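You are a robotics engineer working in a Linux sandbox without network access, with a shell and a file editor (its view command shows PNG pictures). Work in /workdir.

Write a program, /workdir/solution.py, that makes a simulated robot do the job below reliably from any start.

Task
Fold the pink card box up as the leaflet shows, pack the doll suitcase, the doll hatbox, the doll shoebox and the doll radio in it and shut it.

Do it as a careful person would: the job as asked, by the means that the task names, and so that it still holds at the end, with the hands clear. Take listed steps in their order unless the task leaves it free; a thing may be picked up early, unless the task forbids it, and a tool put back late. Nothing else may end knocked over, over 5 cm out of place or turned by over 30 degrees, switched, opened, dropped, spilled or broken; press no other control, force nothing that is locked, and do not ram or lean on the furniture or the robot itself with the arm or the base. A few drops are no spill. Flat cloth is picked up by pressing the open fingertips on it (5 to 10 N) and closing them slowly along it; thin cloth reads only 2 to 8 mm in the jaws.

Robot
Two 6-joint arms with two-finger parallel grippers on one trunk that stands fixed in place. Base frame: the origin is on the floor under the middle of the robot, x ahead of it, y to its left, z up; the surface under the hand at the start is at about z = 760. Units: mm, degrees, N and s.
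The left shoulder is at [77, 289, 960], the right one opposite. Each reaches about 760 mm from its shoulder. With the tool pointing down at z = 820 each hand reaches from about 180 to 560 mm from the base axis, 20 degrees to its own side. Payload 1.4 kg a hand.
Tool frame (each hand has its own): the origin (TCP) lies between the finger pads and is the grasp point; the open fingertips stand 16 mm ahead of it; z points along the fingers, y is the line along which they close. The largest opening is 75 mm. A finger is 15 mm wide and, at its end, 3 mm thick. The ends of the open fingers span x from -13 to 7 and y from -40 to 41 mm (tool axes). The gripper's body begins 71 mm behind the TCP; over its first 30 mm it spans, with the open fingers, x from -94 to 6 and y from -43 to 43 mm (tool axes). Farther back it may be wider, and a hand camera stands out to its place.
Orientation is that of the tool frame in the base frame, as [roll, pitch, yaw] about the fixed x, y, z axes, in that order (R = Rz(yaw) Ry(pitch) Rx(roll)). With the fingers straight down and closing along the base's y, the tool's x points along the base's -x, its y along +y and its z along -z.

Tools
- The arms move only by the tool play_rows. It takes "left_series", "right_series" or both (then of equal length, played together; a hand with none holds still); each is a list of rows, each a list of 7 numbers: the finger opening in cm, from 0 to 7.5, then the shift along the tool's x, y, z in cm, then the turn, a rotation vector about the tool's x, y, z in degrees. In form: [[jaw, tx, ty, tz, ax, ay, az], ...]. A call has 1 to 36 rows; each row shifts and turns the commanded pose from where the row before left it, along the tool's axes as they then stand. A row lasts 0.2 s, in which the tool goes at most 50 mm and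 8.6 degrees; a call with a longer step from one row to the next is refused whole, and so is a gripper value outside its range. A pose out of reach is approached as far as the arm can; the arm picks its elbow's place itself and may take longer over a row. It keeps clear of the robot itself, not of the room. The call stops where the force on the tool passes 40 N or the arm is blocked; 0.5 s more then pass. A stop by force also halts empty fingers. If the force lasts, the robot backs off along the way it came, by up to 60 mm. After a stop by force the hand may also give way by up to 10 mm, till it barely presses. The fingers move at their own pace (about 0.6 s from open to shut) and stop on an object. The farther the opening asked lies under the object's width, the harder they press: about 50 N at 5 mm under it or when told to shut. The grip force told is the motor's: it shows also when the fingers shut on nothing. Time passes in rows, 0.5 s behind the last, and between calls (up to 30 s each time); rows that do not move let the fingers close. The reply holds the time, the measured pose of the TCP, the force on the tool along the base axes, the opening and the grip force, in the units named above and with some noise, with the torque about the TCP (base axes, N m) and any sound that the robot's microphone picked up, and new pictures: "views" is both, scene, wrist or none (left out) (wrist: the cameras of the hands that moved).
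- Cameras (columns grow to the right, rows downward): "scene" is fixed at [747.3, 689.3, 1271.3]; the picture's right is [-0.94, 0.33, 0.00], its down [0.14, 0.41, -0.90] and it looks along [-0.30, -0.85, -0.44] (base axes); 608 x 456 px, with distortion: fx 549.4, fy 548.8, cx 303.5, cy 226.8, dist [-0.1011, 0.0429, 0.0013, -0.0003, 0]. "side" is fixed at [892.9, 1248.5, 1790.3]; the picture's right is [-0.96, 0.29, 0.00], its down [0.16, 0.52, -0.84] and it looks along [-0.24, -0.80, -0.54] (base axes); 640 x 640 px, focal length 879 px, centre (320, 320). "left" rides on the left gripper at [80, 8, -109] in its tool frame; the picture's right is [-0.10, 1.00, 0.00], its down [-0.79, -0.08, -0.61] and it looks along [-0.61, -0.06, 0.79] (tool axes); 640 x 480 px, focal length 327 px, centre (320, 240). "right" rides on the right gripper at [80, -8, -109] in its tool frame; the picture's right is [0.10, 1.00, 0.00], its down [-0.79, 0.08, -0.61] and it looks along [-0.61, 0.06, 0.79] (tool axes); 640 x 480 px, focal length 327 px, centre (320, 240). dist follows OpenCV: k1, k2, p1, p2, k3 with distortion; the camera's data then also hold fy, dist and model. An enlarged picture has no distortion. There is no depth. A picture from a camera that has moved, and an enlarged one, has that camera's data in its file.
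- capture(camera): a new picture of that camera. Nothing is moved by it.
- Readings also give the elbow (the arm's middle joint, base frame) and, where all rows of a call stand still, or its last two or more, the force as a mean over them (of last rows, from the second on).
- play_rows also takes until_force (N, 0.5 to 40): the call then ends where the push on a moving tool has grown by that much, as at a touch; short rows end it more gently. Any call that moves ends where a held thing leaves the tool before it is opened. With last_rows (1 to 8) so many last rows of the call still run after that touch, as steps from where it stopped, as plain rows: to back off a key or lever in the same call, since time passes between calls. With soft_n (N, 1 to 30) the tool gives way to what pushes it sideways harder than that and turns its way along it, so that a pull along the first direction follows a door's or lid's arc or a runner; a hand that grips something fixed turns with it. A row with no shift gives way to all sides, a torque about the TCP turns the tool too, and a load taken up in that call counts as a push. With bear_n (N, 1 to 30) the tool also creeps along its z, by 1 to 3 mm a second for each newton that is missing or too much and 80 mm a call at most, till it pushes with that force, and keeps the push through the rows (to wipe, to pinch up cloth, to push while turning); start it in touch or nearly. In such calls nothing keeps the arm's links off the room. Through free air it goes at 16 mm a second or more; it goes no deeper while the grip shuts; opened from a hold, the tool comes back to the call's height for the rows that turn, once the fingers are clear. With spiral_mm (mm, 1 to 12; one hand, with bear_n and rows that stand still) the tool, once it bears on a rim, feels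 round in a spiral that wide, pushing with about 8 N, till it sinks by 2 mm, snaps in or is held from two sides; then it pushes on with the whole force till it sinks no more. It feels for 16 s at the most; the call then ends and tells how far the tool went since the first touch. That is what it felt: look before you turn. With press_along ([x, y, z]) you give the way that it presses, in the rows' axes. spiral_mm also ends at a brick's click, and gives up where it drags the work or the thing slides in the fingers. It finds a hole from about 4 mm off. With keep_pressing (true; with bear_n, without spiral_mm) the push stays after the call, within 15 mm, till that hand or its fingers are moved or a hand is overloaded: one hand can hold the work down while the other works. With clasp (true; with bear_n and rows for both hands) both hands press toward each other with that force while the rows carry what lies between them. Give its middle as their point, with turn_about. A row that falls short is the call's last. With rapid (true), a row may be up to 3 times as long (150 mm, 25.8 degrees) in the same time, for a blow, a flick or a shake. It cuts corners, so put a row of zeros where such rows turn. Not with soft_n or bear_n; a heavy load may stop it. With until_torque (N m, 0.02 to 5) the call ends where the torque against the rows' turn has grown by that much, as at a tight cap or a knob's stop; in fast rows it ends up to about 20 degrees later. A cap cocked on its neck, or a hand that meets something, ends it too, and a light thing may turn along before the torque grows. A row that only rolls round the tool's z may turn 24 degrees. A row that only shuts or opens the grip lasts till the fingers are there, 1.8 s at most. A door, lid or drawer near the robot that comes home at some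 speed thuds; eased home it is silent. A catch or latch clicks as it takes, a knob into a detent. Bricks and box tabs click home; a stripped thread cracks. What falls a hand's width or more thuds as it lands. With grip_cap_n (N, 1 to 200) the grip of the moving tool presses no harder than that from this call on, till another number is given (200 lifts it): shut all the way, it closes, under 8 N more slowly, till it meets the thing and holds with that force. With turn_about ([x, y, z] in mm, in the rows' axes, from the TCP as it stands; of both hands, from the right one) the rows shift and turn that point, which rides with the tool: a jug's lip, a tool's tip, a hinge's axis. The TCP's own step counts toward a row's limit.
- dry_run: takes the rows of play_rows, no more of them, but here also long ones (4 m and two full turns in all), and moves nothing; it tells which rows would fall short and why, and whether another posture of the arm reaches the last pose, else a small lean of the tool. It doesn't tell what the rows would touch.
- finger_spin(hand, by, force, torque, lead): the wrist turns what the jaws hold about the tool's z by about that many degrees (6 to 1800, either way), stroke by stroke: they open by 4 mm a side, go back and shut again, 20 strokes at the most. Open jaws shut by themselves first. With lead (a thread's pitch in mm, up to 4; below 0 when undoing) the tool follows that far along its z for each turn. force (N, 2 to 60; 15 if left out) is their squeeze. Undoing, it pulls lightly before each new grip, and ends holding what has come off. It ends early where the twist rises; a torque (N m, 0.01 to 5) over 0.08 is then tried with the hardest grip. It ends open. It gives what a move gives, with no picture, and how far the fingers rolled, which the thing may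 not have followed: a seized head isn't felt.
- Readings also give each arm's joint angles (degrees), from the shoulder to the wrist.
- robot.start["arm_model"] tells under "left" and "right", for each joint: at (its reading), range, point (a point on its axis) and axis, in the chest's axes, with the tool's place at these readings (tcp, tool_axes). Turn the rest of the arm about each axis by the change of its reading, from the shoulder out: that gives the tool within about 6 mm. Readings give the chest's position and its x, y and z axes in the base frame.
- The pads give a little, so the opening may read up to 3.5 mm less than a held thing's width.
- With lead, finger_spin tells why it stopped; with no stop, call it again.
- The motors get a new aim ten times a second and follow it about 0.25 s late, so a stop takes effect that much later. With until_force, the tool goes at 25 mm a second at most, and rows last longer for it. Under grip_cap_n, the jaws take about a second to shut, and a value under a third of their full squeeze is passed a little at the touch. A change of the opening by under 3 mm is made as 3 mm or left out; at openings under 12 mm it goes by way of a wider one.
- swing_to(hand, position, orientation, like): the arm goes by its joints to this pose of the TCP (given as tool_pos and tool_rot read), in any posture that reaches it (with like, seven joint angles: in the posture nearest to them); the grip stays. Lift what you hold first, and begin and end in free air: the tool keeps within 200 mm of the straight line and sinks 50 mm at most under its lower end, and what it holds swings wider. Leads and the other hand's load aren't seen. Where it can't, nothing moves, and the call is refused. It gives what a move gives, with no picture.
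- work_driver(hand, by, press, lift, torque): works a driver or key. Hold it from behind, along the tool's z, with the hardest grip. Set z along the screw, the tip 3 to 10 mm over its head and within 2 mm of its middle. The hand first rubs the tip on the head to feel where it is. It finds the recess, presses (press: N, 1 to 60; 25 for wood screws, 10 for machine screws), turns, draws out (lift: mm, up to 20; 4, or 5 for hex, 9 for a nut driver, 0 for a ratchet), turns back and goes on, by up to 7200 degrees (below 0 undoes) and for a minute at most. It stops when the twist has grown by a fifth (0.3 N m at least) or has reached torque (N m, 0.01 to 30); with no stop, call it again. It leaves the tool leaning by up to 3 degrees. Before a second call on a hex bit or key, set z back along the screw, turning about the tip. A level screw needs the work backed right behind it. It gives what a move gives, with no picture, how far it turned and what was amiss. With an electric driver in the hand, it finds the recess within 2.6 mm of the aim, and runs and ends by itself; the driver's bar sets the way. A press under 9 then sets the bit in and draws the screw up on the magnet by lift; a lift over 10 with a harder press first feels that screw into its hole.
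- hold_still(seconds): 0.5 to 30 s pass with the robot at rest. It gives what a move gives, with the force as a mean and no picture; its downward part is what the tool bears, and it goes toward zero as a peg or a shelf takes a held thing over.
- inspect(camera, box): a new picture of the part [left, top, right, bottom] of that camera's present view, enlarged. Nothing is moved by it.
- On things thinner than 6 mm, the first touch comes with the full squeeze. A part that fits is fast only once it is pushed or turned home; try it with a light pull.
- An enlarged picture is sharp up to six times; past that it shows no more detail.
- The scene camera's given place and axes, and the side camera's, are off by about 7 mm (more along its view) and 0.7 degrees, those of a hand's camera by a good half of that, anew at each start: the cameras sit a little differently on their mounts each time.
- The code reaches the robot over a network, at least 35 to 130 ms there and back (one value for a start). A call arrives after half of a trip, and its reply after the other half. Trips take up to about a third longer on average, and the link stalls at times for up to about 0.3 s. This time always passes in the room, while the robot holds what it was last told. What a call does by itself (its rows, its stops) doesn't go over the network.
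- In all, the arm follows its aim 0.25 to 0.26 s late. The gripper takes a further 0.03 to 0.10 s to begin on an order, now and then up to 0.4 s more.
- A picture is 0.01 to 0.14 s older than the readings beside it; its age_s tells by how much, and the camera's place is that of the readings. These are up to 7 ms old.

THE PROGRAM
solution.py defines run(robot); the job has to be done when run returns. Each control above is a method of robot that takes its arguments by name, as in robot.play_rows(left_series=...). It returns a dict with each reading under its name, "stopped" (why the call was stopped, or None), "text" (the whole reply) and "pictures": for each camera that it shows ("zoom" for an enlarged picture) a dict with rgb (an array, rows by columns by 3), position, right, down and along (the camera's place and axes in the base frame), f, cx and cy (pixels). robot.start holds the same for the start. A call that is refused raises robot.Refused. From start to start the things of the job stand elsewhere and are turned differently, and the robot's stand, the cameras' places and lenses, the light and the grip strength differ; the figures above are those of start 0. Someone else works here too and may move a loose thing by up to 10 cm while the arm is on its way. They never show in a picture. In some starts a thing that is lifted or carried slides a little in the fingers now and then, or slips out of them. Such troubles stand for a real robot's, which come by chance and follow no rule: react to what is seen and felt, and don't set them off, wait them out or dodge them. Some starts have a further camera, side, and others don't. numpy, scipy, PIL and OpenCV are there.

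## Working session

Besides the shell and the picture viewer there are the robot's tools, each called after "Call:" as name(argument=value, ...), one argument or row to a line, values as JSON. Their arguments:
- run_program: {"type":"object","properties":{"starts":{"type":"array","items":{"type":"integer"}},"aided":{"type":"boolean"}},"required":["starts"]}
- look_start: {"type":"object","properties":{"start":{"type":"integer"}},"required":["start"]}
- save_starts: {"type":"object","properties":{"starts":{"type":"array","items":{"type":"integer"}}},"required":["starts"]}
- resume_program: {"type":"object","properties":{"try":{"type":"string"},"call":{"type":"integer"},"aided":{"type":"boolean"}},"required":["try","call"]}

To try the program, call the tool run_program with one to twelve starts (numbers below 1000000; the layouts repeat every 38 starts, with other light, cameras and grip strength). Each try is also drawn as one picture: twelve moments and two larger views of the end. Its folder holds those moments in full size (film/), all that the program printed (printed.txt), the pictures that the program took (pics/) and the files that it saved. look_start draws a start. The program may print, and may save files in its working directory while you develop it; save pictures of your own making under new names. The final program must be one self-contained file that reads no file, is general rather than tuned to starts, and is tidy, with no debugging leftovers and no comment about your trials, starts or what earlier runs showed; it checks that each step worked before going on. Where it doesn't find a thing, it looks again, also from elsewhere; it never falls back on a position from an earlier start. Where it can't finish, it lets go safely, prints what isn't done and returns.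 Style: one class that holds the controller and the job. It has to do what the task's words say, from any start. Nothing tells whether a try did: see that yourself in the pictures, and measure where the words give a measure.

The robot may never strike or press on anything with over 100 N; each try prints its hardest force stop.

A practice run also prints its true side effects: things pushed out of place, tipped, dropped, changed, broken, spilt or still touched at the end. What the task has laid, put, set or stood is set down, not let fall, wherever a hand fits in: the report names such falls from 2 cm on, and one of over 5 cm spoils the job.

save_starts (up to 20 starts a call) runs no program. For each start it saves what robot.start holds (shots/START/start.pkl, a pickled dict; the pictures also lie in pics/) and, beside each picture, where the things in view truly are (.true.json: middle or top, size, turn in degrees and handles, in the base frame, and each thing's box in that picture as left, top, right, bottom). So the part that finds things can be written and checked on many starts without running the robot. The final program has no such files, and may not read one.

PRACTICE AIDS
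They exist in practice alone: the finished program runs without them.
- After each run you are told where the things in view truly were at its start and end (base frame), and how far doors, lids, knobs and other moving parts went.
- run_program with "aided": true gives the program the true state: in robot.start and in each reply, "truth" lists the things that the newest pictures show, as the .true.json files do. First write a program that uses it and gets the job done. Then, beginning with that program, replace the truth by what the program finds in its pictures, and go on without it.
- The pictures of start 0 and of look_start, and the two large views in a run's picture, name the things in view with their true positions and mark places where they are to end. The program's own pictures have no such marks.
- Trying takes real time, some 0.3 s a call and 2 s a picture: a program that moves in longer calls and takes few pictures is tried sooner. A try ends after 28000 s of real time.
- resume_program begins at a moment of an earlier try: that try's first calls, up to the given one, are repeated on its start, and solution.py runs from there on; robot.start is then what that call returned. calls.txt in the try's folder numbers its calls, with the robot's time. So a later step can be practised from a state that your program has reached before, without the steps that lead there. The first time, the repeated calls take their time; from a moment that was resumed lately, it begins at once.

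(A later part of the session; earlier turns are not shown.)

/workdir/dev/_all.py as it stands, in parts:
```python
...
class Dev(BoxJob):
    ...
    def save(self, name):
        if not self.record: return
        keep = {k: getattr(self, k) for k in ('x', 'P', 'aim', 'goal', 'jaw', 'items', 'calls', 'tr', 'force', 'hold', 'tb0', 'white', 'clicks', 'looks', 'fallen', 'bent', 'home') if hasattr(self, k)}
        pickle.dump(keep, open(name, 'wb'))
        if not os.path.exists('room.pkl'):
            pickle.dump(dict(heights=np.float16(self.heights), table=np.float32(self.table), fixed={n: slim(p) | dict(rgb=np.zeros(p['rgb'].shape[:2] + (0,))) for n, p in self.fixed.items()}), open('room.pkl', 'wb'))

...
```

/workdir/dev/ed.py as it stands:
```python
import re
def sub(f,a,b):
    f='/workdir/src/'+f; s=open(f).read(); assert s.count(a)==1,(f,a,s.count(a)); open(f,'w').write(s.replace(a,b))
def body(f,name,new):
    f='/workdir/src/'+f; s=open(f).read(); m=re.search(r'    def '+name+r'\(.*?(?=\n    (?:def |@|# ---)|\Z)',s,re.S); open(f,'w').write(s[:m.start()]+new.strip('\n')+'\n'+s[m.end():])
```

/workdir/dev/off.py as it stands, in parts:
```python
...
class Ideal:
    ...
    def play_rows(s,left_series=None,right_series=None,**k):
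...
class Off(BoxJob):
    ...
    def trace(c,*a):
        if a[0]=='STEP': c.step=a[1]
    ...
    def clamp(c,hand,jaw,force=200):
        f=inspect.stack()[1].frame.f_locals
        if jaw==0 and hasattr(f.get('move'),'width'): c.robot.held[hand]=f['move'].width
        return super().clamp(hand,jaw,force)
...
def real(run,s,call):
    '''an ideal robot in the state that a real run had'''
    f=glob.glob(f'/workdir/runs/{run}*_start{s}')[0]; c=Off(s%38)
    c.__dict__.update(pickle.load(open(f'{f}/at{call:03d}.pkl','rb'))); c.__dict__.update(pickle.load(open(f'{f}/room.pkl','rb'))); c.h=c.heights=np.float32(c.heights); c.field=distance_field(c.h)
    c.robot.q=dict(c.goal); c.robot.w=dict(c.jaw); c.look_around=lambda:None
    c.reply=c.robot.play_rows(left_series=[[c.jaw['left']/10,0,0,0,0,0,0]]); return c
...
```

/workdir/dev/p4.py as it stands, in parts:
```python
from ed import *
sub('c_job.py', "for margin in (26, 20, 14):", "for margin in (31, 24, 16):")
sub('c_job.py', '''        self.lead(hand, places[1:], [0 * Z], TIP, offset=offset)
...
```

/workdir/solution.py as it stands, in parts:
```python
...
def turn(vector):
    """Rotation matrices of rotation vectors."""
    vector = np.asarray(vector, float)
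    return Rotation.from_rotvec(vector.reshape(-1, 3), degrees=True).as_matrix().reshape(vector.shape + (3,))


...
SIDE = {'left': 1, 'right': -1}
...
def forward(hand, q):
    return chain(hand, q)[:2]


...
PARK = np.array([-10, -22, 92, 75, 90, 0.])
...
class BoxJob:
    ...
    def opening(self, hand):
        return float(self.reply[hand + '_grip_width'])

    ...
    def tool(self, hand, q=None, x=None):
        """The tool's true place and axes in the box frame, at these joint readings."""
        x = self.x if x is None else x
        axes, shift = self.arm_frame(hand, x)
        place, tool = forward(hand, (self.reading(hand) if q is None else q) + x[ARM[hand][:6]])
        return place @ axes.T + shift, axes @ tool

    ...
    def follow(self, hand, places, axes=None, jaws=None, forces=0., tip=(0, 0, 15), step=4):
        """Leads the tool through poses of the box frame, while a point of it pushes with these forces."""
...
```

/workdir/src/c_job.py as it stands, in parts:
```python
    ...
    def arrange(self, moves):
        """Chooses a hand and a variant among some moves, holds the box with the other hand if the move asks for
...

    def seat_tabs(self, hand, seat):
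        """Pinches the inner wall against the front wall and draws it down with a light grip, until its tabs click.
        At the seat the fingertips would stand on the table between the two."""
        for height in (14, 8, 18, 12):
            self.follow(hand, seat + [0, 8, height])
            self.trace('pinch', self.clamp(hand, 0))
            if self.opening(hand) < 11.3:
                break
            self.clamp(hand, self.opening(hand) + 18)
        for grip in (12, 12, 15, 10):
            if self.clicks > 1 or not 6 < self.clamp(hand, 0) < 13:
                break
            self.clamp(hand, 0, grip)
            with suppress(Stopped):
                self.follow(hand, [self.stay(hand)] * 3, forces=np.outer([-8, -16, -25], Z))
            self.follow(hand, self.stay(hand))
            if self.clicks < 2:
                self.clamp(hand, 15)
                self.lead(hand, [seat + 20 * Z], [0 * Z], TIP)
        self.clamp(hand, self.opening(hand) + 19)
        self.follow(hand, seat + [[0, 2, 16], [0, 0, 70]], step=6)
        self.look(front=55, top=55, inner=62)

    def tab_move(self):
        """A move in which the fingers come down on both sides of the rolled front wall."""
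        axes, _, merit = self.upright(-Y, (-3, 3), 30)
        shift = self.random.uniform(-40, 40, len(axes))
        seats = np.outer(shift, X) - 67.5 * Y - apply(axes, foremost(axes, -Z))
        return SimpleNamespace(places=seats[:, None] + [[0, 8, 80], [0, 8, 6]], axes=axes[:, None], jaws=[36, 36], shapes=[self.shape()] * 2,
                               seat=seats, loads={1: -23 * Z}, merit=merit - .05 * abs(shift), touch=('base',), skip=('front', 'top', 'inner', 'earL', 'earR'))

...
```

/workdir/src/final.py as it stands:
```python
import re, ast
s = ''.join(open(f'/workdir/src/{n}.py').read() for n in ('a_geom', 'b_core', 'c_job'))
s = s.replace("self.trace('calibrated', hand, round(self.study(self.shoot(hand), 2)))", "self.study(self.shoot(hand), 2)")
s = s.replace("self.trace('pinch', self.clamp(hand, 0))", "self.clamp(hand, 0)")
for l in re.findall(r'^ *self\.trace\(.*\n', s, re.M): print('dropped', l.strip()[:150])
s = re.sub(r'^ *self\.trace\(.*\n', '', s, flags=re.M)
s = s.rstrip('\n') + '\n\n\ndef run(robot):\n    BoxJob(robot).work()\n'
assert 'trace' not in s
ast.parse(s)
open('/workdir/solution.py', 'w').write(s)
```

```bash
cd /workdir/dev; python - <<'E'
from ed import sub
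sub('c_job.py', '''    def seat_tabs(self, hand, seat):''', '''    def rock(self, hand, place):
        """Rocks the pinched front wall about a place, which works its tabs loose where they stick on the box's floor."""
        axes = self.tool(hand, self.goal[hand])[1]
        with suppress(Stopped):
            self.follow(hand, place - np.outer([6, 0, 0, 6], Y), turn([6 * X, 6 * Z, -6 * Z, 0 * Z]) @ axes, step=6)
        self.follow(hand, place, axes, step=6)

    def seat_tabs(self, hand, seat):''')
sub('c_job.py', """            self.trace('pinch', self.clamp(hand, 0))
            if self.opening(hand) < 11.3:""", """            if self.clamp(hand, 0) >= 11.3:
                self.rock(hand, seat + height * Z)
            if self.opening(hand) < 11.3:""")
sub('c_job.py', """        for grip in (12, 12, 15, 10):
            if self.clicks > 1 or not 6 < self.clamp(hand, 0) < 13:
                break
""", """        for count, grip in enumerate((12, 12, 15, 10)):
            if self.clicks > 1 or not 6 < self.clamp(hand, 0) < 13:
                break
            if count > 1:
                self.rock(hand, seat + 20 * Z)
""")
E
cat > t_rock.py <<'E'
from off import *
c=real('089',247,704); c.hold=None; c.clicks=0
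for h in SIDE: c.goal[h]=PARK; c.aim[h]=forward(h,PARK); c.robot.q[h]=PARK; c.force[h]=0*Z
c.reply=c.robot.play_rows(left_series=[[7.5,0,0,0,0,0,0]])
hand,move=c.arrange([c.tab_move()])
for w in (15,9):
    c.clicks=0; c.clamp=lambda hand,jaw,force=200,w=w: (c.robot.held.__setitem__(hand,w), BoxJob.clamp(c,hand,jaw,force))[1]
    n=c.robot.n; orock=BoxJob.rock; c.rock=lambda h,p:(print('rock',p.round()),orock(c,h,p)); c.seat_tabs(hand,move.seat); print(w,'calls',c.robot.n-n)
E
timeout 60 python t_rock.py 2>&1 | tail -14; cd ../src && python final.py >/dev/null; cd ..; cp solution.py dev/final_105.py; diff dev/final_101.py solution.py; python -c "
import importlib.util
spec=importlib.util.spec_from_file_location('f','solution.py'); f=importlib.util.module_from_spec(spec); spec.loader.exec_module(f); print('loads')"
```

```text
rock [ -3. -68.  24.]
rock [ -3. -68.  34.]
rock [ -3. -68.  28.]
Traceback (most recent call last):
  File "/workdir/dev/t_rock.py", line 8, in <module>
    n=c.robot.n; orock=BoxJob.rock; c.rock=lambda h,p:(print('rock',p.round()),orock(c,h,p)); c.seat_tabs(hand,move.seat); print(w,'calls',c.robot.n-n)
                                                                                              ~~~~~~~~~~~^^^^^^^^^^^^^^^^
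  File "/workdir/dev/_all.py", line 1952, in seat_tabs
    self.look(front=55, top=55, inner=62)
    ~~~~~~~~~^^^^^^^^^^^^^^^^^^^^^^^^^^^^
  File "/workdir/dev/off.py", line 35, in look
    if e: c.say(f'  {c.step}', 'ok', c.last, f't={c.robot.t:.0f} real {time.time()-c.t0:.0f}')
                     ^^^^^^
AttributeError: 'Off' object has no attribute 'step'. Did you mean: 'steps'?
1915a1916,1922
>     def rock(self, hand, place):
>         """Rocks the pinched front wall about a place, which works its tabs loose where they stick on the box's floor."""
>         axes = self.tool(hand, self.goal[hand])[1]
>         with suppress(Stopped):
>             self.follow(hand, place - np.outer([6, 0, 0, 6], Y), turn([6 * X, 6 * Z, -6 * Z, 0 * Z]) @ axes, step=6)
>         self.follow(hand, place, axes, step=6)
> 
1921c1928,1929
<             self.clamp(hand, 0)
---
>             if self.clamp(hand, 0) >= 11.3:
>                 self.rock(hand, seat + height * Z)
1925c1933
<         for grip in (12, 12, 15, 10):
---
>         for count, grip in enumerate((12, 12, 15, 10)):
1927a1936,1937
>             if count > 1:
>                 self.rock(hand, seat + 20 * Z)
2447c2457,2458
<         """Slides the box through poses on the table, as far as one grip goes at a time. In a tight corner the hand may use up its margins."""
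---
>         """Slides the box through poses on the table, as far as one grip goes at a time. In a tight corner the hand may use up
>         its margins, and the box is tilted less where its lid has no room to rise."""
2452,2453c2463,2464
<             def grips(count):
<                 shapes = [(step, tilted(frames, tilt)) for step in steps[:count + 1]] + [(steps[count], frames)]
---
>             def grips(count, lift):
>                 shapes = [(step, tilted(frames, lift)) for step in steps[:count + 1]] + [(steps[count], frames)]
2457,2458c2468,2472
<                        for move in grips(len(poses)) for hand in SIDE]
<             for touch, count in product(((), (*NAMES, 'room')), range(np.clip(np.sort(np.ravel(reached))[-15], 1, len(poses)), 0, -1)):
---
>                        for move in grips(len(poses), tilt) for hand in SIDE]
>             counts = range(np.clip(np.sort(np.ravel(reached))[-15], 1, len(poses)), 0, -1)
>             for lift, touch, count in product(sorted({tilt, tilt / 2, 0}, reverse=True), ((), (*NAMES, 'room')), counts):
>                 if count > (2 if lift < tilt else 3 if touch else count):
>                     continue
2460c2474
<                     hand, move = self.arrange([varied(move, touch=touch) for move in grips(min(count, 3) if touch else count)])
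---
>                     hand, move = self.arrange([varied(move, touch=touch) for move in grips(count, lift)])
2464c2478
<             count = self.haul(hand, move, steps, tilt)
---
>             count = self.haul(hand, move, steps, lift)
loads
```

Call:
run_program(
  starts=[441,442,443,444,445,446,447],
)

```text
start 441: the program ran to its end; ended at 1661 s after 1410 calls; force stops 0; side effects: none; picture: runs/105_start441/film.png
truly, at the start (base frame, mm): pink card box middle [280.0, -190.0, 761.0], turned -115.0 degrees; doll suitcase middle [483.0, 164.0, 773.0], turned -121.0 degrees; pink card box inside top [282.0, -191.0, 763.0], turned -115.0 degrees; doll hatbox middle [433.0, 86.0, 773.0], turned -125.0 degrees; doll shoebox middle [553.0, 115.0, 773.0], turned -132.0 degrees; doll radio middle [501.0, 39.0, 772.0], turned -119.0 degrees; pink card box left side middle [331.0, -81.0, 761.0], turned to 0.0 degrees (shut 90.0, open 0.0); pink card box left back ear middle [417.0, -122.0, 761.0], turned to 0.0 degrees (shut 90.0, open 0.0); pink card box back wall middle [367.0, -231.0, 761.0], turned to -0.0 degrees (shut 90.0, open 0.0); pink card box front wall middle [193.0, -150.0, 761.0], turned to -0.0 degrees (shut 90.0, open 0.0); pink card box left front ear middle [243.0, -40.0, 761.0], turned to -0.0 degrees (shut 90.0, open 0.0); pink card box wall top middle [169.0, -138.0, 761.0], turned to -0.0 degrees (shut 90.0, open 0.0); pink card box inner wall middle [144.0, -127.0, 761.0], turned to 0.0 degrees (shut 90.0, open 0.0); pink card box right side middle [229.0, -300.0, 761.0], turned to 0.0 degrees (shut 90.0, open 0.0); pink card box left lid wing middle [498.0, -171.0, 761.0], turned to 0.0 degrees (shut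 90.0, open 0.0); pink card box lid middle [449.0, -269.0, 761.0], turned to 0.0 degrees (shut 90.0, open 0.0)
truly, at the end (base frame, mm): pink card box middle [318.0, -125.0, 761.0], turned 3.0 degrees; doll suitcase middle [368.0, -140.0, 772.0], turned 105.0 degrees; pink card box inside top [318.0, -123.0, 763.0], turned 3.0 degrees; doll hatbox middle [269.0, -150.0, 772.0], turned 96.0 degrees; doll shoebox middle [270.0, -99.0, 772.0], turned -10.0 degrees; doll radio middle [342.0, -84.0, 771.0], turned 6.0 degrees; red dress doll right leg middle [275.0, -474.0, 858.0], turned to 66.0 degrees (shut 0.0, open 90.0); red dress doll middle [284.0, -508.0, 858.0], turned -141.0 degrees; red dress doll head middle [288.0, -529.0, 870.0], turned to 0.3 degrees (shut 0.0, open 50.0); red dress doll left leg middle [278.0, -474.0, 837.0], turned to 25.0 degrees (shut 0.0, open 90.0); toy swing middle [283.0, -495.0, 865.0], turned -125.0 degrees; swing seat middle [280.0, -483.0, 829.0], turned to 5.1 degrees (shut 0.0, open 45.0); pink card box wall top middle [322.0, -193.0, 810.0], turned to 80.7 degrees (shut 90.0, open 0.0); pink card box front wall middle [322.0, -197.0, 786.0], turned to 89.5 degrees (shut 90.0, open 0.0); pink card box left front ear middle [255.0, -197.0, 785.0], turned to 89.6 degrees (shut 90.0, open 0.0); pink card box inner wall middle [321.0, -190.0, 787.0], turned to 98.3 degrees (shut 90.0, open 0.0)
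truly, parts that move: pink card box left side turns from 90 (shut) to 0 (open) degrees: 0 at the start, 0 to 161.6 on the way, 91.3 at the end; pink card box left back ear turns from 90 (shut) to 0 (open) degrees: 0 at the start, -78.9 to 172 on the way, 90 at the end; pink card box back wall turns from 90 (shut) to 0 (open) degrees: -0 at the start, -2.5 to 90.6 on the way, 87.5 at the end; pink card box front wall turns from 90 (shut) to 0 (open) degrees: -0 at the start, -0 to 90.9 on the way, 89.5 at the end; pink card box left front ear turns from 90 (shut) to 0 (open) degrees: -0 at the start, -78.9 to 172 on the way, 89.6 at the end; pink card box wall top turns from 90 (shut) to 0 (open) degrees: -0 at the start, -0 to 97.9 on the way, 80.7 at the end; pink card box inner wall turns from 90 (shut) to 0 (open) degrees: 0 at the start, 0 to 110.3 on the way, 98.3 at the end; pink card box right side turns from 90 (shut) to 0 (open) degrees: 0 at the start, 0 to 161.8 on the way, 90.6 at the end
the box is folded, packed and shut

start 442: the program ran to its end; ended at 1795 s after 1395 calls; force stops 0; side effects: none; picture: runs/105_start442/film.png
truly, at the start (base frame, mm): pink card box middle [368.0, -271.0, 761.0], turned -128.0 degrees; doll suitcase middle [544.0, -11.0, 773.0], turned 2.0 degrees; pink card box inside top [369.0, -272.0, 763.0], turned -128.0 degrees; doll hatbox middle [636.0, -10.0, 773.0], turned -2.0 degrees; doll shoebox middle [547.0, 75.0, 773.0], turned -9.0 degrees; doll radio middle [639.0, 72.0, 772.0], turned 4.0 degrees; pink card box wall top middle [271.0, -195.0, 761.0], turned to -0.0 degrees (shut 90.0, open 0.0); pink card box front wall middle [293.0, -212.0, 761.0], turned to -0.0 degrees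 (shut 90.0, open 0.0); pink card box inner wall middle [250.0, -178.0, 761.0], turned to 0.0 degrees (shut 90.0, open 0.0); pink card box left front ear middle [366.0, -116.0, 761.0], turned to -0.0 degrees (shut 90.0, open 0.0); pink card box right front ear middle [217.0, -306.0, 761.0], turned to -0.0 degrees (shut 90.0, open 0.0); pink card box left side middle [443.0, -176.0, 761.0], turned to 0.0 degrees (shut 90.0, open 0.0); pink card box right side middle [293.0, -366.0, 761.0], turned to 0.0 degrees (shut 90.0, open 0.0); pink card box back wall middle [443.0, -330.0, 761.0], turned to -0.0 degrees (shut 90.0, open 0.0); pink card box left back ear middle [517.0, -235.0, 761.0], turned to 0.0 degrees (shut 90.0, open 0.0); pink card box right back ear middle [368.0, -425.0, 761.0], turned to 0.0 degrees (shut 90.0, open 0.0)
truly, at the end (base frame, mm): pink card box middle [367.0, -168.0, 761.0], turned -170.0 degrees; doll suitcase middle [414.0, -147.0, 772.0], turned 91.0 degrees; pink card box inside top [367.0, -170.0, 763.0], turned -170.0 degrees; doll hatbox middle [328.0, -201.0, 772.0], turned -72.0 degrees; doll shoebox middle [335.0, -151.0, 772.0], turned 1.0 degrees; doll radio middle [377.0, -191.0, 771.0], turned -71.0 degrees; pink card box right back ear middle [311.0, -248.0, 785.0], turned to 89.9 degrees (shut 90.0, open 0.0); red dress doll right leg middle [310.0, -580.0, 858.0], turned to 66.0 degrees (shut 0.0, open 90.0); pink card box back wall middle [380.0, -240.0, 786.0], turned to 87.5 degrees (shut 90.0, open 0.0); pink card box lid middle [368.0, -175.0, 808.0], turned to 93.5 degrees (shut 90.0, open 0.0); pink card box right lid wing middle [279.0, -189.0, 790.0], turned to 95.4 degrees (shut 90.0, open 0.0); pink card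 box right side middle [273.0, -185.0, 786.0], turned to 91.3 degrees (shut 90.0, open 0.0); red dress doll right arm middle [317.0, -610.0, 876.0], turned to 45.5 degrees (shut 0.0, open 170.0); red dress doll left leg middle [314.0, -580.0, 837.0], turned to 25.0 degrees (shut 0.0, open 90.0); red dress doll middle [320.0, -614.0, 858.0], turned -141.0 degrees; toy swing middle [318.0, -601.0, 865.0], turned -125.0 degrees
truly, parts that move: pink card box wall top turns from 90 (shut) to 0 (open) degrees: -0 at the start, -0 to 97.8 on the way, 81.8 at the end; pink card box front wall turns from 90 (shut) to 0 (open) degrees: -0 at the start, -0 to 90.8 on the way, 89.5 at the end; pink card box inner wall turns from 90 (shut) to 0 (open) degrees: 0 at the start, 0 to 109.2 on the way, 97.3 at the end; pink card box left front ear turns from 90 (shut) to 0 (open) degrees: -0 at the start, -78.9 to 172 on the way, 89.6 at the end; pink card box right front ear turns from 90 (shut) to 0 (open) degrees: -0 at the start, -78.9 to 172 on the way, 89.6 at the end; pink card box left side turns from 90 (shut) to 0 (open) degrees: 0 at the start, 0 to 161.5 on the way, 91.1 at the end; pink card box right side turns from 90 (shut) to 0 (open) degrees: 0 at the start, 0 to 161.6 on the way, 91.3 at the end; pink card box back wall turns from 90 (shut) to 0 (open) degrees: -0 at the start, -1.2 to 90.6 on the way, 87.5 at the end
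the box is folded, packed and shut

start 443: the program ran to its end; ended at 1645 s after 1368 calls; force stops 0; side effects: none; picture: runs/105_start443/film.png
truly, at the start (base frame, mm): pink card box middle [397.0, -119.0, 761.0], turned -125.0 degrees; doll suitcase middle [655.0, 205.0, 773.0], turned 163.0 degrees; pink card box inside top [399.0, -120.0, 763.0], turned -125.0 degrees; doll hatbox middle [569.0, 235.0, 773.0], turned 159.0 degrees; doll shoebox middle [624.0, 125.0, 773.0], turned 152.0 degrees; doll radio middle [539.0, 158.0, 772.0], turned 165.0 degrees; pink card box front wall middle [319.0, -64.0, 761.0], turned to -0.0 degrees (shut 90.0, open 0.0); pink card box wall top middle [297.0, -48.0, 761.0], turned to -0.0 degrees (shut 90.0, open 0.0); pink card box inner wall middle [275.0, -32.0, 761.0], turned to 0.0 degrees (shut 90.0, open 0.0); pink card box right front ear middle [248.0, -161.0, 761.0], turned to -0.0 degrees (shut 90.0, open 0.0); pink card box right side middle [328.0, -217.0, 761.0], turned to 0.0 degrees (shut 90.0, open 0.0); pink card box left front ear middle [387.0, 36.0, 761.0], turned to -0.0 degrees (shut 90.0, open 0.0); pink card box left side middle [467.0, -20.0, 761.0], turned to 0.0 degrees (shut 90.0, open 0.0); pink card box back wall middle [476.0, -174.0, 761.0], turned to -0.0 degrees (shut 90.0, open 0.0); pink card box right back ear middle [406.0, -272.0, 761.0], turned to 0.0 degrees (shut 90.0, open 0.0); pink card box left back ear middle [544.0, -75.0, 761.0], turned to 0.0 degrees (shut 90.0, open 0.0)
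truly, at the end (base frame, mm): pink card box middle [351.0, 53.0, 761.0], turned -151.0 degrees; doll suitcase middle [321.0, 22.0, 772.0], turned 97.0 degrees; pink card box inside top [352.0, 51.0, 763.0], turned -151.0 degrees; doll hatbox middle [382.0, 109.0, 772.0], turned 165.0 degrees; doll shoebox middle [420.0, 42.0, 772.0], turned 50.0 degrees; doll radio middle [355.0, 74.0, 771.0], turned -59.0 degrees; red dress doll right arm middle [353.0, -433.0, 876.0], turned to 45.5 degrees (shut 0.0, open 170.0); red dress doll right leg middle [345.0, -404.0, 858.0], turned to 66.0 degrees (shut 0.0, open 90.0); red dress doll head middle [359.0, -458.0, 870.0], turned to 0.3 degrees (shut 0.0, open 50.0); red dress doll middle [355.0, -438.0, 858.0], turned -141.0 degrees; red dress doll left arm middle [339.0, -444.0, 849.0], turned to 44.2 degrees (shut 0.0, open 170.0); toy swing middle [353.0, -424.0, 865.0], turned -125.0 degrees; red dress doll left leg middle [349.0, -403.0, 837.0], turned to 25.0 degrees (shut 0.0, open 90.0); swing seat middle [351.0, -413.0, 829.0], turned to 5.1 degrees (shut 0.0, open 45.0); pink card box wall top middle [318.0, 113.0, 810.0], turned to 86.7 degrees (shut 90.0, open 0.0); pink card box left front ear middle [377.0, 145.0, 785.0], turned to 89.6 degrees (shut 90.0, open 0.0)
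truly, parts that move: pink card box front wall turns from 90 (shut) to 0 (open) degrees: -0 at the start, -0 to 90.8 on the way, 89.4 at the end; pink card box wall top turns from 90 (shut) to 0 (open) degrees: -0 at the start, -0 to 97.3 on the way, 86.7 at the end; pink card box inner wall turns from 90 (shut) to 0 (open) degrees: 0 at the start, 0 to 109.3 on the way, 92.5 at the end; pink card box right front ear turns from 90 (shut) to 0 (open) degrees: -0 at the start, -78.9 to 172 on the way, 89.6 at the end; pink card box right side turns from 90 (shut) to 0 (open) degrees: 0 at the start, 0 to 161.9 on the way, 91 at the end; pink card box left front ear turns from 90 (shut) to 0 (open) degrees: -0 at the start, -78.9 to 172 on the way, 89.6 at the end; pink card box left side turns from 90 (shut) to 0 (open) degrees: 0 at the start, 0 to 161.4 on the way, 91.1 at the end; pink card box back wall turns from 90 (shut) to 0 (open) degrees: -0 at the start, -2.8 to 90.7 on the way, 87.5 at the end
the box is folded, packed and shut

start 444: the program ran to its end; ended at 1524 s after 1193 calls; force stops 0; side effects: none; picture: runs/105_start444/film.png
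truly, at the start (base frame, mm): pink card box middle [280.0, -182.0, 761.0], turned -124.0 degrees; doll suitcase middle [559.0, 60.0, 773.0], turned 35.0 degrees; pink card box inside top [281.0, -183.0, 763.0], turned -124.0 degrees; doll hatbox middle [636.0, 110.0, 773.0], turned 31.0 degrees; doll shoebox middle [515.0, 134.0, 773.0], turned 24.0 degrees; doll radio middle [595.0, 181.0, 772.0], turned 37.0 degrees; pink card box front wall middle [201.0, -128.0, 761.0], turned to -0.0 degrees (shut 90.0, open 0.0); pink card box wall top middle [178.0, -113.0, 761.0], turned to -0.0 degrees (shut 90.0, open 0.0); pink card box left front ear middle [267.0, -27.0, 761.0], turned to -0.0 degrees (shut 90.0, open 0.0); pink card box inner wall middle [156.0, -98.0, 761.0], turned to 0.0 degrees (shut 90.0, open 0.0); pink card box left side middle [347.0, -82.0, 761.0], turned to 0.0 degrees (shut 90.0, open 0.0); pink card box back wall middle [360.0, -235.0, 761.0], turned to -0.0 degrees (shut 90.0, open 0.0); pink card box right front ear middle [132.0, -227.0, 761.0], turned to -0.0 degrees (shut 90.0, open 0.0); pink card box left back ear middle [426.0, -135.0, 761.0], turned to 0.0 degrees (shut 90.0, open 0.0); pink card box right side middle [213.0, -282.0, 761.0], turned to 0.0 degrees (shut 90.0, open 0.0); pink card box right back ear middle [292.0, -335.0, 761.0], turned to 0.0 degrees (shut 90.0, open 0.0)
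truly, at the end (base frame, mm): pink card box middle [354.0, -72.0, 761.0], turned -174.0 degrees; doll suitcase middle [299.0, -59.0, 772.0], turned -78.0 degrees; pink card box inside top [354.0, -74.0, 763.0], turned -174.0 degrees; doll hatbox middle [395.0, -97.0, 772.0], turned -22.0 degrees; doll shoebox middle [397.0, -35.0, 772.0], turned 2.0 degrees; doll radio middle [322.0, -116.0, 771.0], turned 14.0 degrees; red dress doll right leg middle [275.0, -474.0, 858.0], turned to 66.0 degrees (shut 0.0, open 90.0); red dress doll middle [284.0, -508.0, 858.0], turned -141.0 degrees; red dress doll left leg middle [278.0, -474.0, 837.0], turned to 25.0 degrees (shut 0.0, open 90.0); red dress doll head middle [288.0, -529.0, 870.0], turned to 0.3 degrees (shut 0.0, open 50.0); toy swing middle [283.0, -495.0, 865.0], turned -125.0 degrees; swing seat middle [280.0, -483.0, 829.0], turned to 5.1 degrees (shut 0.0, open 45.0); pink card box right back ear middle [292.0, -147.0, 785.0], turned to 89.7 degrees (shut 90.0, open 0.0); pink card box back wall middle [361.0, -145.0, 786.0], turned to 87.5 degrees (shut 90.0, open 0.0); pink card box lid middle [354.0, -79.0, 807.0], turned to 94.6 degrees (shut 90.0, open 0.0); pink card box right lid wing middle [264.0, -86.0, 789.0], turned to 93.8 degrees (shut 90.0, open 0.0)
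truly, parts that move: pink card box front wall turns from 90 (shut) to 0 (open) degrees: -0 at the start, -0 to 90.9 on the way, 89.5 at the end; pink card box wall top turns from 90 (shut) to 0 (open) degrees: -0 at the start, -0 to 95.4 on the way, 80.4 at the end; pink card box left front ear turns from 90 (shut) to 0 (open) degrees: -0 at the start, -78.9 to 172 on the way, 89.6 at the end; pink card box inner wall turns from 90 (shut) to 0 (open) degrees: 0 at the start, 0 to 109.7 on the way, 98.7 at the end; pink card box left side turns from 90 (shut) to 0 (open) degrees: 0 at the start, 0 to 161.7 on the way, 91.4 at the end; pink card box back wall turns from 90 (shut) to 0 (open) degrees: -0 at the start, -2.5 to 90.6 on the way, 87.5 at the end; pink card box right front ear turns from 90 (shut) to 0 (open) degrees: -0 at the start, -64.7 to 172 on the way, 89.6 at the end; pink card box left back ear turns from 90 (shut) to 0 (open) degrees: 0 at the start, -78.9 to 172 on the way, 89.6 at the end
the box is folded, packed and shut

start 445: the program ran to its end; ended at 1577 s after 1310 calls; force stops 0; side effects: none; picture: runs/105_start445/film.png
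truly, at the start (base frame, mm): pink card box middle [437.0, -169.0, 761.0], turned -111.0 degrees; doll suitcase middle [415.0, 80.0, 773.0], turned 9.0 degrees; pink card box inside top [439.0, -170.0, 763.0], turned -111.0 degrees; doll hatbox middle [506.0, 93.0, 773.0], turned 5.0 degrees; doll shoebox middle [407.0, 166.0, 773.0], turned -2.0 degrees; doll radio middle [498.0, 174.0, 772.0], turned 11.0 degrees; pink card box inner wall middle [297.0, -115.0, 761.0], turned to -0.0 degrees (shut 90.0, open 0.0); pink card box wall top middle [322.0, -125.0, 761.0], turned to -0.0 degrees (shut 90.0, open 0.0); pink card box front wall middle [348.0, -135.0, 761.0], turned to -0.0 degrees (shut 90.0, open 0.0); pink card box right front ear middle [303.0, -247.0, 761.0], turned to -0.0 degrees (shut 90.0, open 0.0); pink card box left front ear middle [390.0, -22.0, 761.0], turned to -0.0 degrees (shut 90.0, open 0.0); pink card box right side middle [394.0, -282.0, 761.0], turned to 0.0 degrees (shut 90.0, open 0.0); pink card box left side middle [481.0, -57.0, 761.0], turned to 0.0 degrees (shut 90.0, open 0.0); pink card box back wall middle [527.0, -204.0, 761.0], turned to -0.0 degrees (shut 90.0, open 0.0); pink card box right back ear middle [483.0, -316.0, 761.0], turned to 0.0 degrees (shut 90.0, open 0.0); pink card box left back ear middle [570.0, -91.0, 761.0], turned to 0.0 degrees (shut 90.0, open 0.0)
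truly, at the end (base frame, mm): pink card box middle [406.0, -197.0, 761.0], turned -173.0 degrees; doll suitcase middle [450.0, -184.0, 772.0], turned 85.0 degrees; pink card box inside top [406.0, -198.0, 763.0], turned -173.0 degrees; doll hatbox middle [350.0, -187.0, 772.0], turned 69.0 degrees; doll shoebox middle [358.0, -225.0, 772.0], turned 173.0 degrees; doll radio middle [415.0, -242.0, 771.0], turned 12.0 degrees; pink card box right back ear middle [345.0, -273.0, 786.0], turned to 90.9 degrees (shut 90.0, open 0.0); pink card box right lid wing middle [316.0, -213.0, 789.0], turned to 94.8 degrees (shut 90.0, open 0.0); pink card box right side middle [310.0, -209.0, 786.0], turned to 89.7 degrees (shut 90.0, open 0.0); pink card box lid middle [406.0, -204.0, 807.0], turned to 94.5 degrees (shut 90.0, open 0.0); pink card box back wall middle [415.0, -269.0, 786.0], turned to 87.6 degrees (shut 90.0, open 0.0); pink card box wall top middle [397.0, -129.0, 810.0], turned to 81.7 degrees (shut 90.0, open 0.0); pink card box right front ear middle [330.0, -137.0, 786.0], turned to 89.6 degrees (shut 90.0, open 0.0); pink card box left back ear middle [483.0, -256.0, 785.0], turned to 90.1 degrees (shut 90.0, open 0.0); pink card box lid flap middle [398.0, -137.0, 785.0], turned to 85.3 degrees (shut 90.0, open 0.0); pink card box inner wall middle [397.0, -132.0, 787.0], turned to 97.4 degrees (shut 90.0, open 0.0)
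truly, parts that move: pink card box inner wall turns from 90 (shut) to 0 (open) degrees: -0 at the start, -0 to 108.5 on the way, 97.4 at the end; pink card box wall top turns from 90 (shut) to 0 (open) degrees: -0 at the start, -0 to 97.1 on the way, 81.7 at the end; pink card box front wall turns from 90 (shut) to 0 (open) degrees: -0 at the start, -0 to 90.8 on the way, 89.5 at the end; pink card box right front ear turns from 90 (shut) to 0 (open) degrees: -0 at the start, -78.9 to 172 on the way, 89.6 at the end; pink card box left front ear turns from 90 (shut) to 0 (open) degrees: -0 at the start, -78.9 to 172 on the way, 89.6 at the end; pink card box right side turns from 90 (shut) to 0 (open) degrees: 0 at the start, 0 to 161.6 on the way, 89.7 at the end; pink card box left side turns from 90 (shut) to 0 (open) degrees: 0 at the start, 0 to 161.7 on the way, 91 at the end; pink card box back wall turns from 90 (shut) to 0 (open) degrees: -0 at the start, -1.1 to 90.6 on the way, 87.6 at the end
the box is folded, packed and shut

start 446: the program ran to its end; ended at 2577 s after 1690 calls; force stops 0; side effects: none; picture: runs/105_start446/film.png
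truly, at the start (base frame, mm): pink card box middle [363.0, -168.0, 761.0], turned -147.0 degrees; doll suitcase middle [476.0, 64.0, 773.0], turned -31.0 degrees; pink card box inside top [364.0, -170.0, 763.0], turned -147.0 degrees; doll hatbox middle [554.0, 15.0, 773.0], turned -35.0 degrees; doll shoebox middle [525.0, 135.0, 773.0], turned -42.0 degrees; doll radio middle [601.0, 82.0, 772.0], turned -29.0 degrees; pink card box front wall middle [311.0, -88.0, 761.0], turned to -0.0 degrees (shut 90.0, open 0.0); pink card box wall top middle [296.0, -65.0, 761.0], turned to -0.0 degrees (shut 90.0, open 0.0); pink card box right front ear middle [209.0, -153.0, 761.0], turned to -0.0 degrees (shut 90.0, open 0.0); pink card box inner wall middle [281.0, -43.0, 761.0], turned to 0.0 degrees (shut 90.0, open 0.0); pink card box right side middle [262.0, -234.0, 761.0], turned to 0.0 degrees (shut 90.0, open 0.0); pink card box back wall middle [416.0, -248.0, 761.0], turned to -0.0 degrees (shut 90.0, open 0.0); pink card box left front ear middle [411.0, -21.0, 761.0], turned to -0.0 degrees (shut 90.0, open 0.0); pink card box left side middle [464.0, -102.0, 761.0], turned to 0.0 degrees (shut 90.0, open 0.0); pink card box right back ear middle [315.0, -314.0, 761.0], turned to 0.0 degrees (shut 90.0, open 0.0); pink card box left back ear middle [516.0, -182.0, 761.0], turned to 0.0 degrees (shut 90.0, open 0.0)
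truly, at the end (base frame, mm): pink card box middle [362.0, -167.0, 761.0], turned 24.0 degrees; doll suitcase middle [408.0, -164.0, 772.0], turned 180.0 degrees; doll hatbox middle [363.0, -210.0, 785.0], turned -10.0 degrees; doll shoebox middle [390.0, -127.0, 772.0], turned 15.0 degrees; pink card box lid flap middle [345.0, -130.0, 919.0], turned to 92.6 degrees (shut 90.0, open 0.0); red dress doll right leg middle [310.0, -510.0, 858.0], turned to 66.0 degrees (shut 0.0, open 90.0); red dress doll right arm middle [317.0, -539.0, 876.0], turned to 45.5 degrees (shut 0.0, open 170.0); pink card box left lid wing middle [253.0, -149.0, 860.0], turned to 92.8 degrees (shut 90.0, open 0.0); red dress doll left leg middle [314.0, -509.0, 837.0], turned to 25.0 degrees (shut 0.0, open 90.0); red dress doll middle [320.0, -544.0, 858.0], turned -141.0 degrees; toy swing middle [318.0, -530.0, 865.0], turned -125.0 degrees; red dress doll head middle [323.0, -564.0, 870.0], turned to 0.3 degrees (shut 0.0, open 50.0); red dress doll left arm middle [304.0, -550.0, 849.0], turned to 44.2 degrees (shut 0.0, open 170.0); swing seat middle [315.0, -519.0, 829.0], turned to 5.1 degrees (shut 0.0, open 45.0); pink card box wall top middle [390.0, -229.0, 810.0], turned to 80.8 degrees (shut 90.0, open 0.0); pink card box lid middle [329.0, -94.0, 863.0], turned to 56.0 degrees (shut 90.0, open 0.0)
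truly, parts that move: pink card box front wall turns from 90 (shut) to 0 (open) degrees: -0 at the start, -0 to 91 on the way, 89.5 at the end; pink card box wall top turns from 90 (shut) to 0 (open) degrees: -0 at the start, -0 to 97.3 on the way, 80.8 at the end; pink card box right front ear turns from 90 (shut) to 0 (open) degrees: -0 at the start, -78.9 to 172 on the way, 89.6 at the end; pink card box inner wall turns from 90 (shut) to 0 (open) degrees: 0 at the start, 0 to 109.4 on the way, 98.2 at the end; pink card box right side turns from 90 (shut) to 0 (open) degrees: 0 at the start, 0 to 161.7 on the way, 91.5 at the end; pink card box back wall turns from 90 (shut) to 0 (open) degrees: -0 at the start, -1.7 to 91.3 on the way, 52.6 at the end; pink card box left front ear turns from 90 (shut) to 0 (open) degrees: -0 at the start, -78.9 to 172 on the way, 89.6 at the end; pink card box left side turns from 90 (shut) to 0 (open) degrees: 0 at the start, 0 to 161.6 on the way, 91 at the end
the box has no place where the arms reach it
the box has no place where the arms reach it
the box has no place where the arms reach it
the box has no place where the arms reach it
the box has no place where the arms reach it
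the box has no place where the arms reach it
the box has no place where the arms reach it
the box has no place where the arms reach it
the box has no place where the arms reach it
the box has no place where the arms reach it
the box has no place where the arms reach it
the box has no place where the arms reach it
the box has no place where the arms reach it
the box has no place where the arms reach it
the box has no place where the arms reach it
the box has no place where the arms reach it
the box has no place where the arms reach it
too much goes wrong
not done: back wall, lid

start 447: the program ran to its end; ended at 1487 s after 1186 calls; force stops 0; side effects: none; picture: runs/105_start447/film.png
truly, at the start (base frame, mm): pink card box middle [470.0, -185.0, 761.0], turned -109.0 degrees; doll suitcase middle [383.0, 170.0, 773.0], turned -60.0 degrees; pink card box inside top [472.0, -185.0, 763.0], turned -109.0 degrees; doll hatbox middle [427.0, 89.0, 773.0], turned -64.0 degrees; doll shoebox middle [461.0, 207.0, 773.0], turned -71.0 degrees; doll radio middle [501.0, 124.0, 772.0], turned -58.0 degrees; pink card box inner wall middle [329.0, -135.0, 761.0], turned to 0.0 degrees (shut 90.0, open 0.0); pink card box wall top middle [354.0, -144.0, 761.0], turned to -0.0 degrees (shut 90.0, open 0.0); pink card box front wall middle [380.0, -153.0, 761.0], turned to -0.0 degrees (shut 90.0, open 0.0); pink card box left front ear middle [418.0, -39.0, 761.0], turned to -0.0 degrees (shut 90.0, open 0.0); small white tray middle [444.0, 148.0, 765.0], turned -64.0 degrees; pink card box right front ear middle [338.0, -266.0, 761.0], turned to -0.0 degrees (shut 90.0, open 0.0); pink card box left side middle [510.0, -71.0, 761.0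], turned to 0.0 degrees (shut 90.0, open 0.0); pink card box right side middle [430.0, -299.0, 761.0], turned to 0.0 degrees (shut 90.0, open 0.0); pink card box back wall middle [561.0, -216.0, 761.0], turned to -0.0 degrees (shut 90.0, open 0.0); pink card box left back ear middle [600.0, -102.0, 761.0], turned to 0.0 degrees (shut 90.0, open 0.0)
truly, at the end (base frame, mm): pink card box middle [402.0, -202.0, 761.0], turned 160.0 degrees; pink card box inside top [401.0, -204.0, 763.0], turned 160.0 degrees; doll hatbox middle [435.0, -247.0, 772.0], turned 136.0 degrees; doll shoebox middle [406.0, -186.0, 772.0], turned -102.0 degrees; doll radio middle [434.0, -241.0, 790.0], turned -175.0 degrees; pink card box right back ear middle [313.0, -243.0, 785.0], turned to 89.7 degrees (shut 90.0, open 0.0); pink card box back wall middle [377.0, -271.0, 786.0], turned to 87.5 degrees (shut 90.0, open 0.0); pink card box lid middle [399.0, -209.0, 808.0], turned to 93.4 degrees (shut 90.0, open 0.0); pink card box right lid wing middle [315.0, -176.0, 790.0], turned to 95.3 degrees (shut 90.0, open 0.0); pink card box left back ear middle [443.0, -290.0, 785.0], turned to 90.1 degrees (shut 90.0, open 0.0); pink card box right side middle [311.0, -169.0, 786.0], turned to 90.6 degrees (shut 90.0, open 0.0); pink card box wall top middle [425.0, -138.0, 810.0], turned to 79.8 degrees (shut 90.0, open 0.0); pink card box left lid wing middle [486.0, -238.0, 790.0], turned to 93.6 degrees (shut 90.0, open 0.0); pink card box left side middle [492.0, -235.0, 786.0], turned to 91.6 degrees (shut 90.0, open 0.0); pink card box lid flap middle [422.0, -146.0, 788.0], turned to 86.3 degrees (shut 90.0, open 0.0); pink card box right front ear middle [362.0, -115.0, 785.0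], turned to 89.6 degrees (shut 90.0, open 0.0)
truly, parts that move: pink card box inner wall turns from 90 (shut) to 0 (open) degrees: 0 at the start, 0 to 109.5 on the way, 99.2 at the end; pink card box wall top turns from 90 (shut) to 0 (open) degrees: -0 at the start, -0 to 92.1 on the way, 79.8 at the end; pink card box front wall turns from 90 (shut) to 0 (open) degrees: -0 at the start, -0 to 90.7 on the way, 89.5 at the end; pink card box left front ear turns from 90 (shut) to 0 (open) degrees: -0 at the start, -78.9 to 172 on the way, 89.6 at the end; pink card box right front ear turns from 90 (shut) to 0 (open) degrees: -0 at the start, -78.9 to 172 on the way, 89.6 at the end; pink card box left side turns from 90 (shut) to 0 (open) degrees: 0 at the start, 0 to 161.5 on the way, 91.6 at the end; pink card box right side turns from 90 (shut) to 0 (open) degrees: 0 at the start, 0 to 161.6 on the way, 90.6 at the end; pink card box back wall turns from 90 (shut) to 0 (open) degrees: -0 at the start, -2.7 to 90.6 on the way, 87.5 at the end
the right arm was stopped: stopped in row 10 (right hand): the held thing left the tool; the commanded pose is now the measured one
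the box is folded, packed and shut
```

```bash
cd /workdir; cmp solution.py runs/105_start447/solution.py && echo same; python - <<'E'
from PIL import Image
import glob
out=Image.new('RGB',(2000,600))
for i,s in enumerate(range(438,448)):
    im=Image.open(glob.glob(f'runs/10[15]_start{s}/film.png')[0]).convert('RGB').crop((53,600,587,1000)).resize((400,300))
    out.paste(im,(400*(i%5),300*(i//5)))
out.save('dev/a.png')
E
```

```text
same
```

View /workdir/dev/a.png

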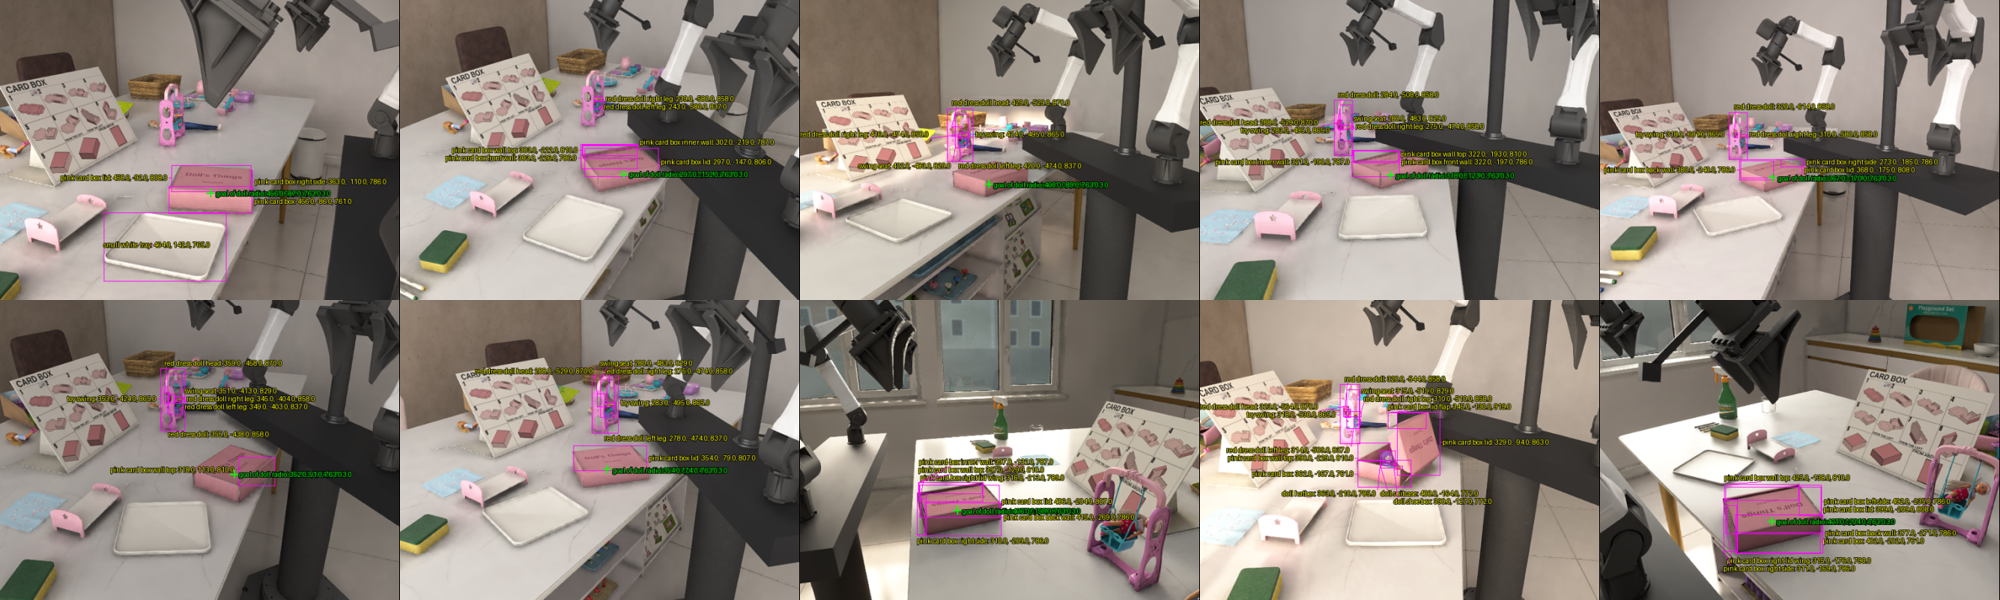

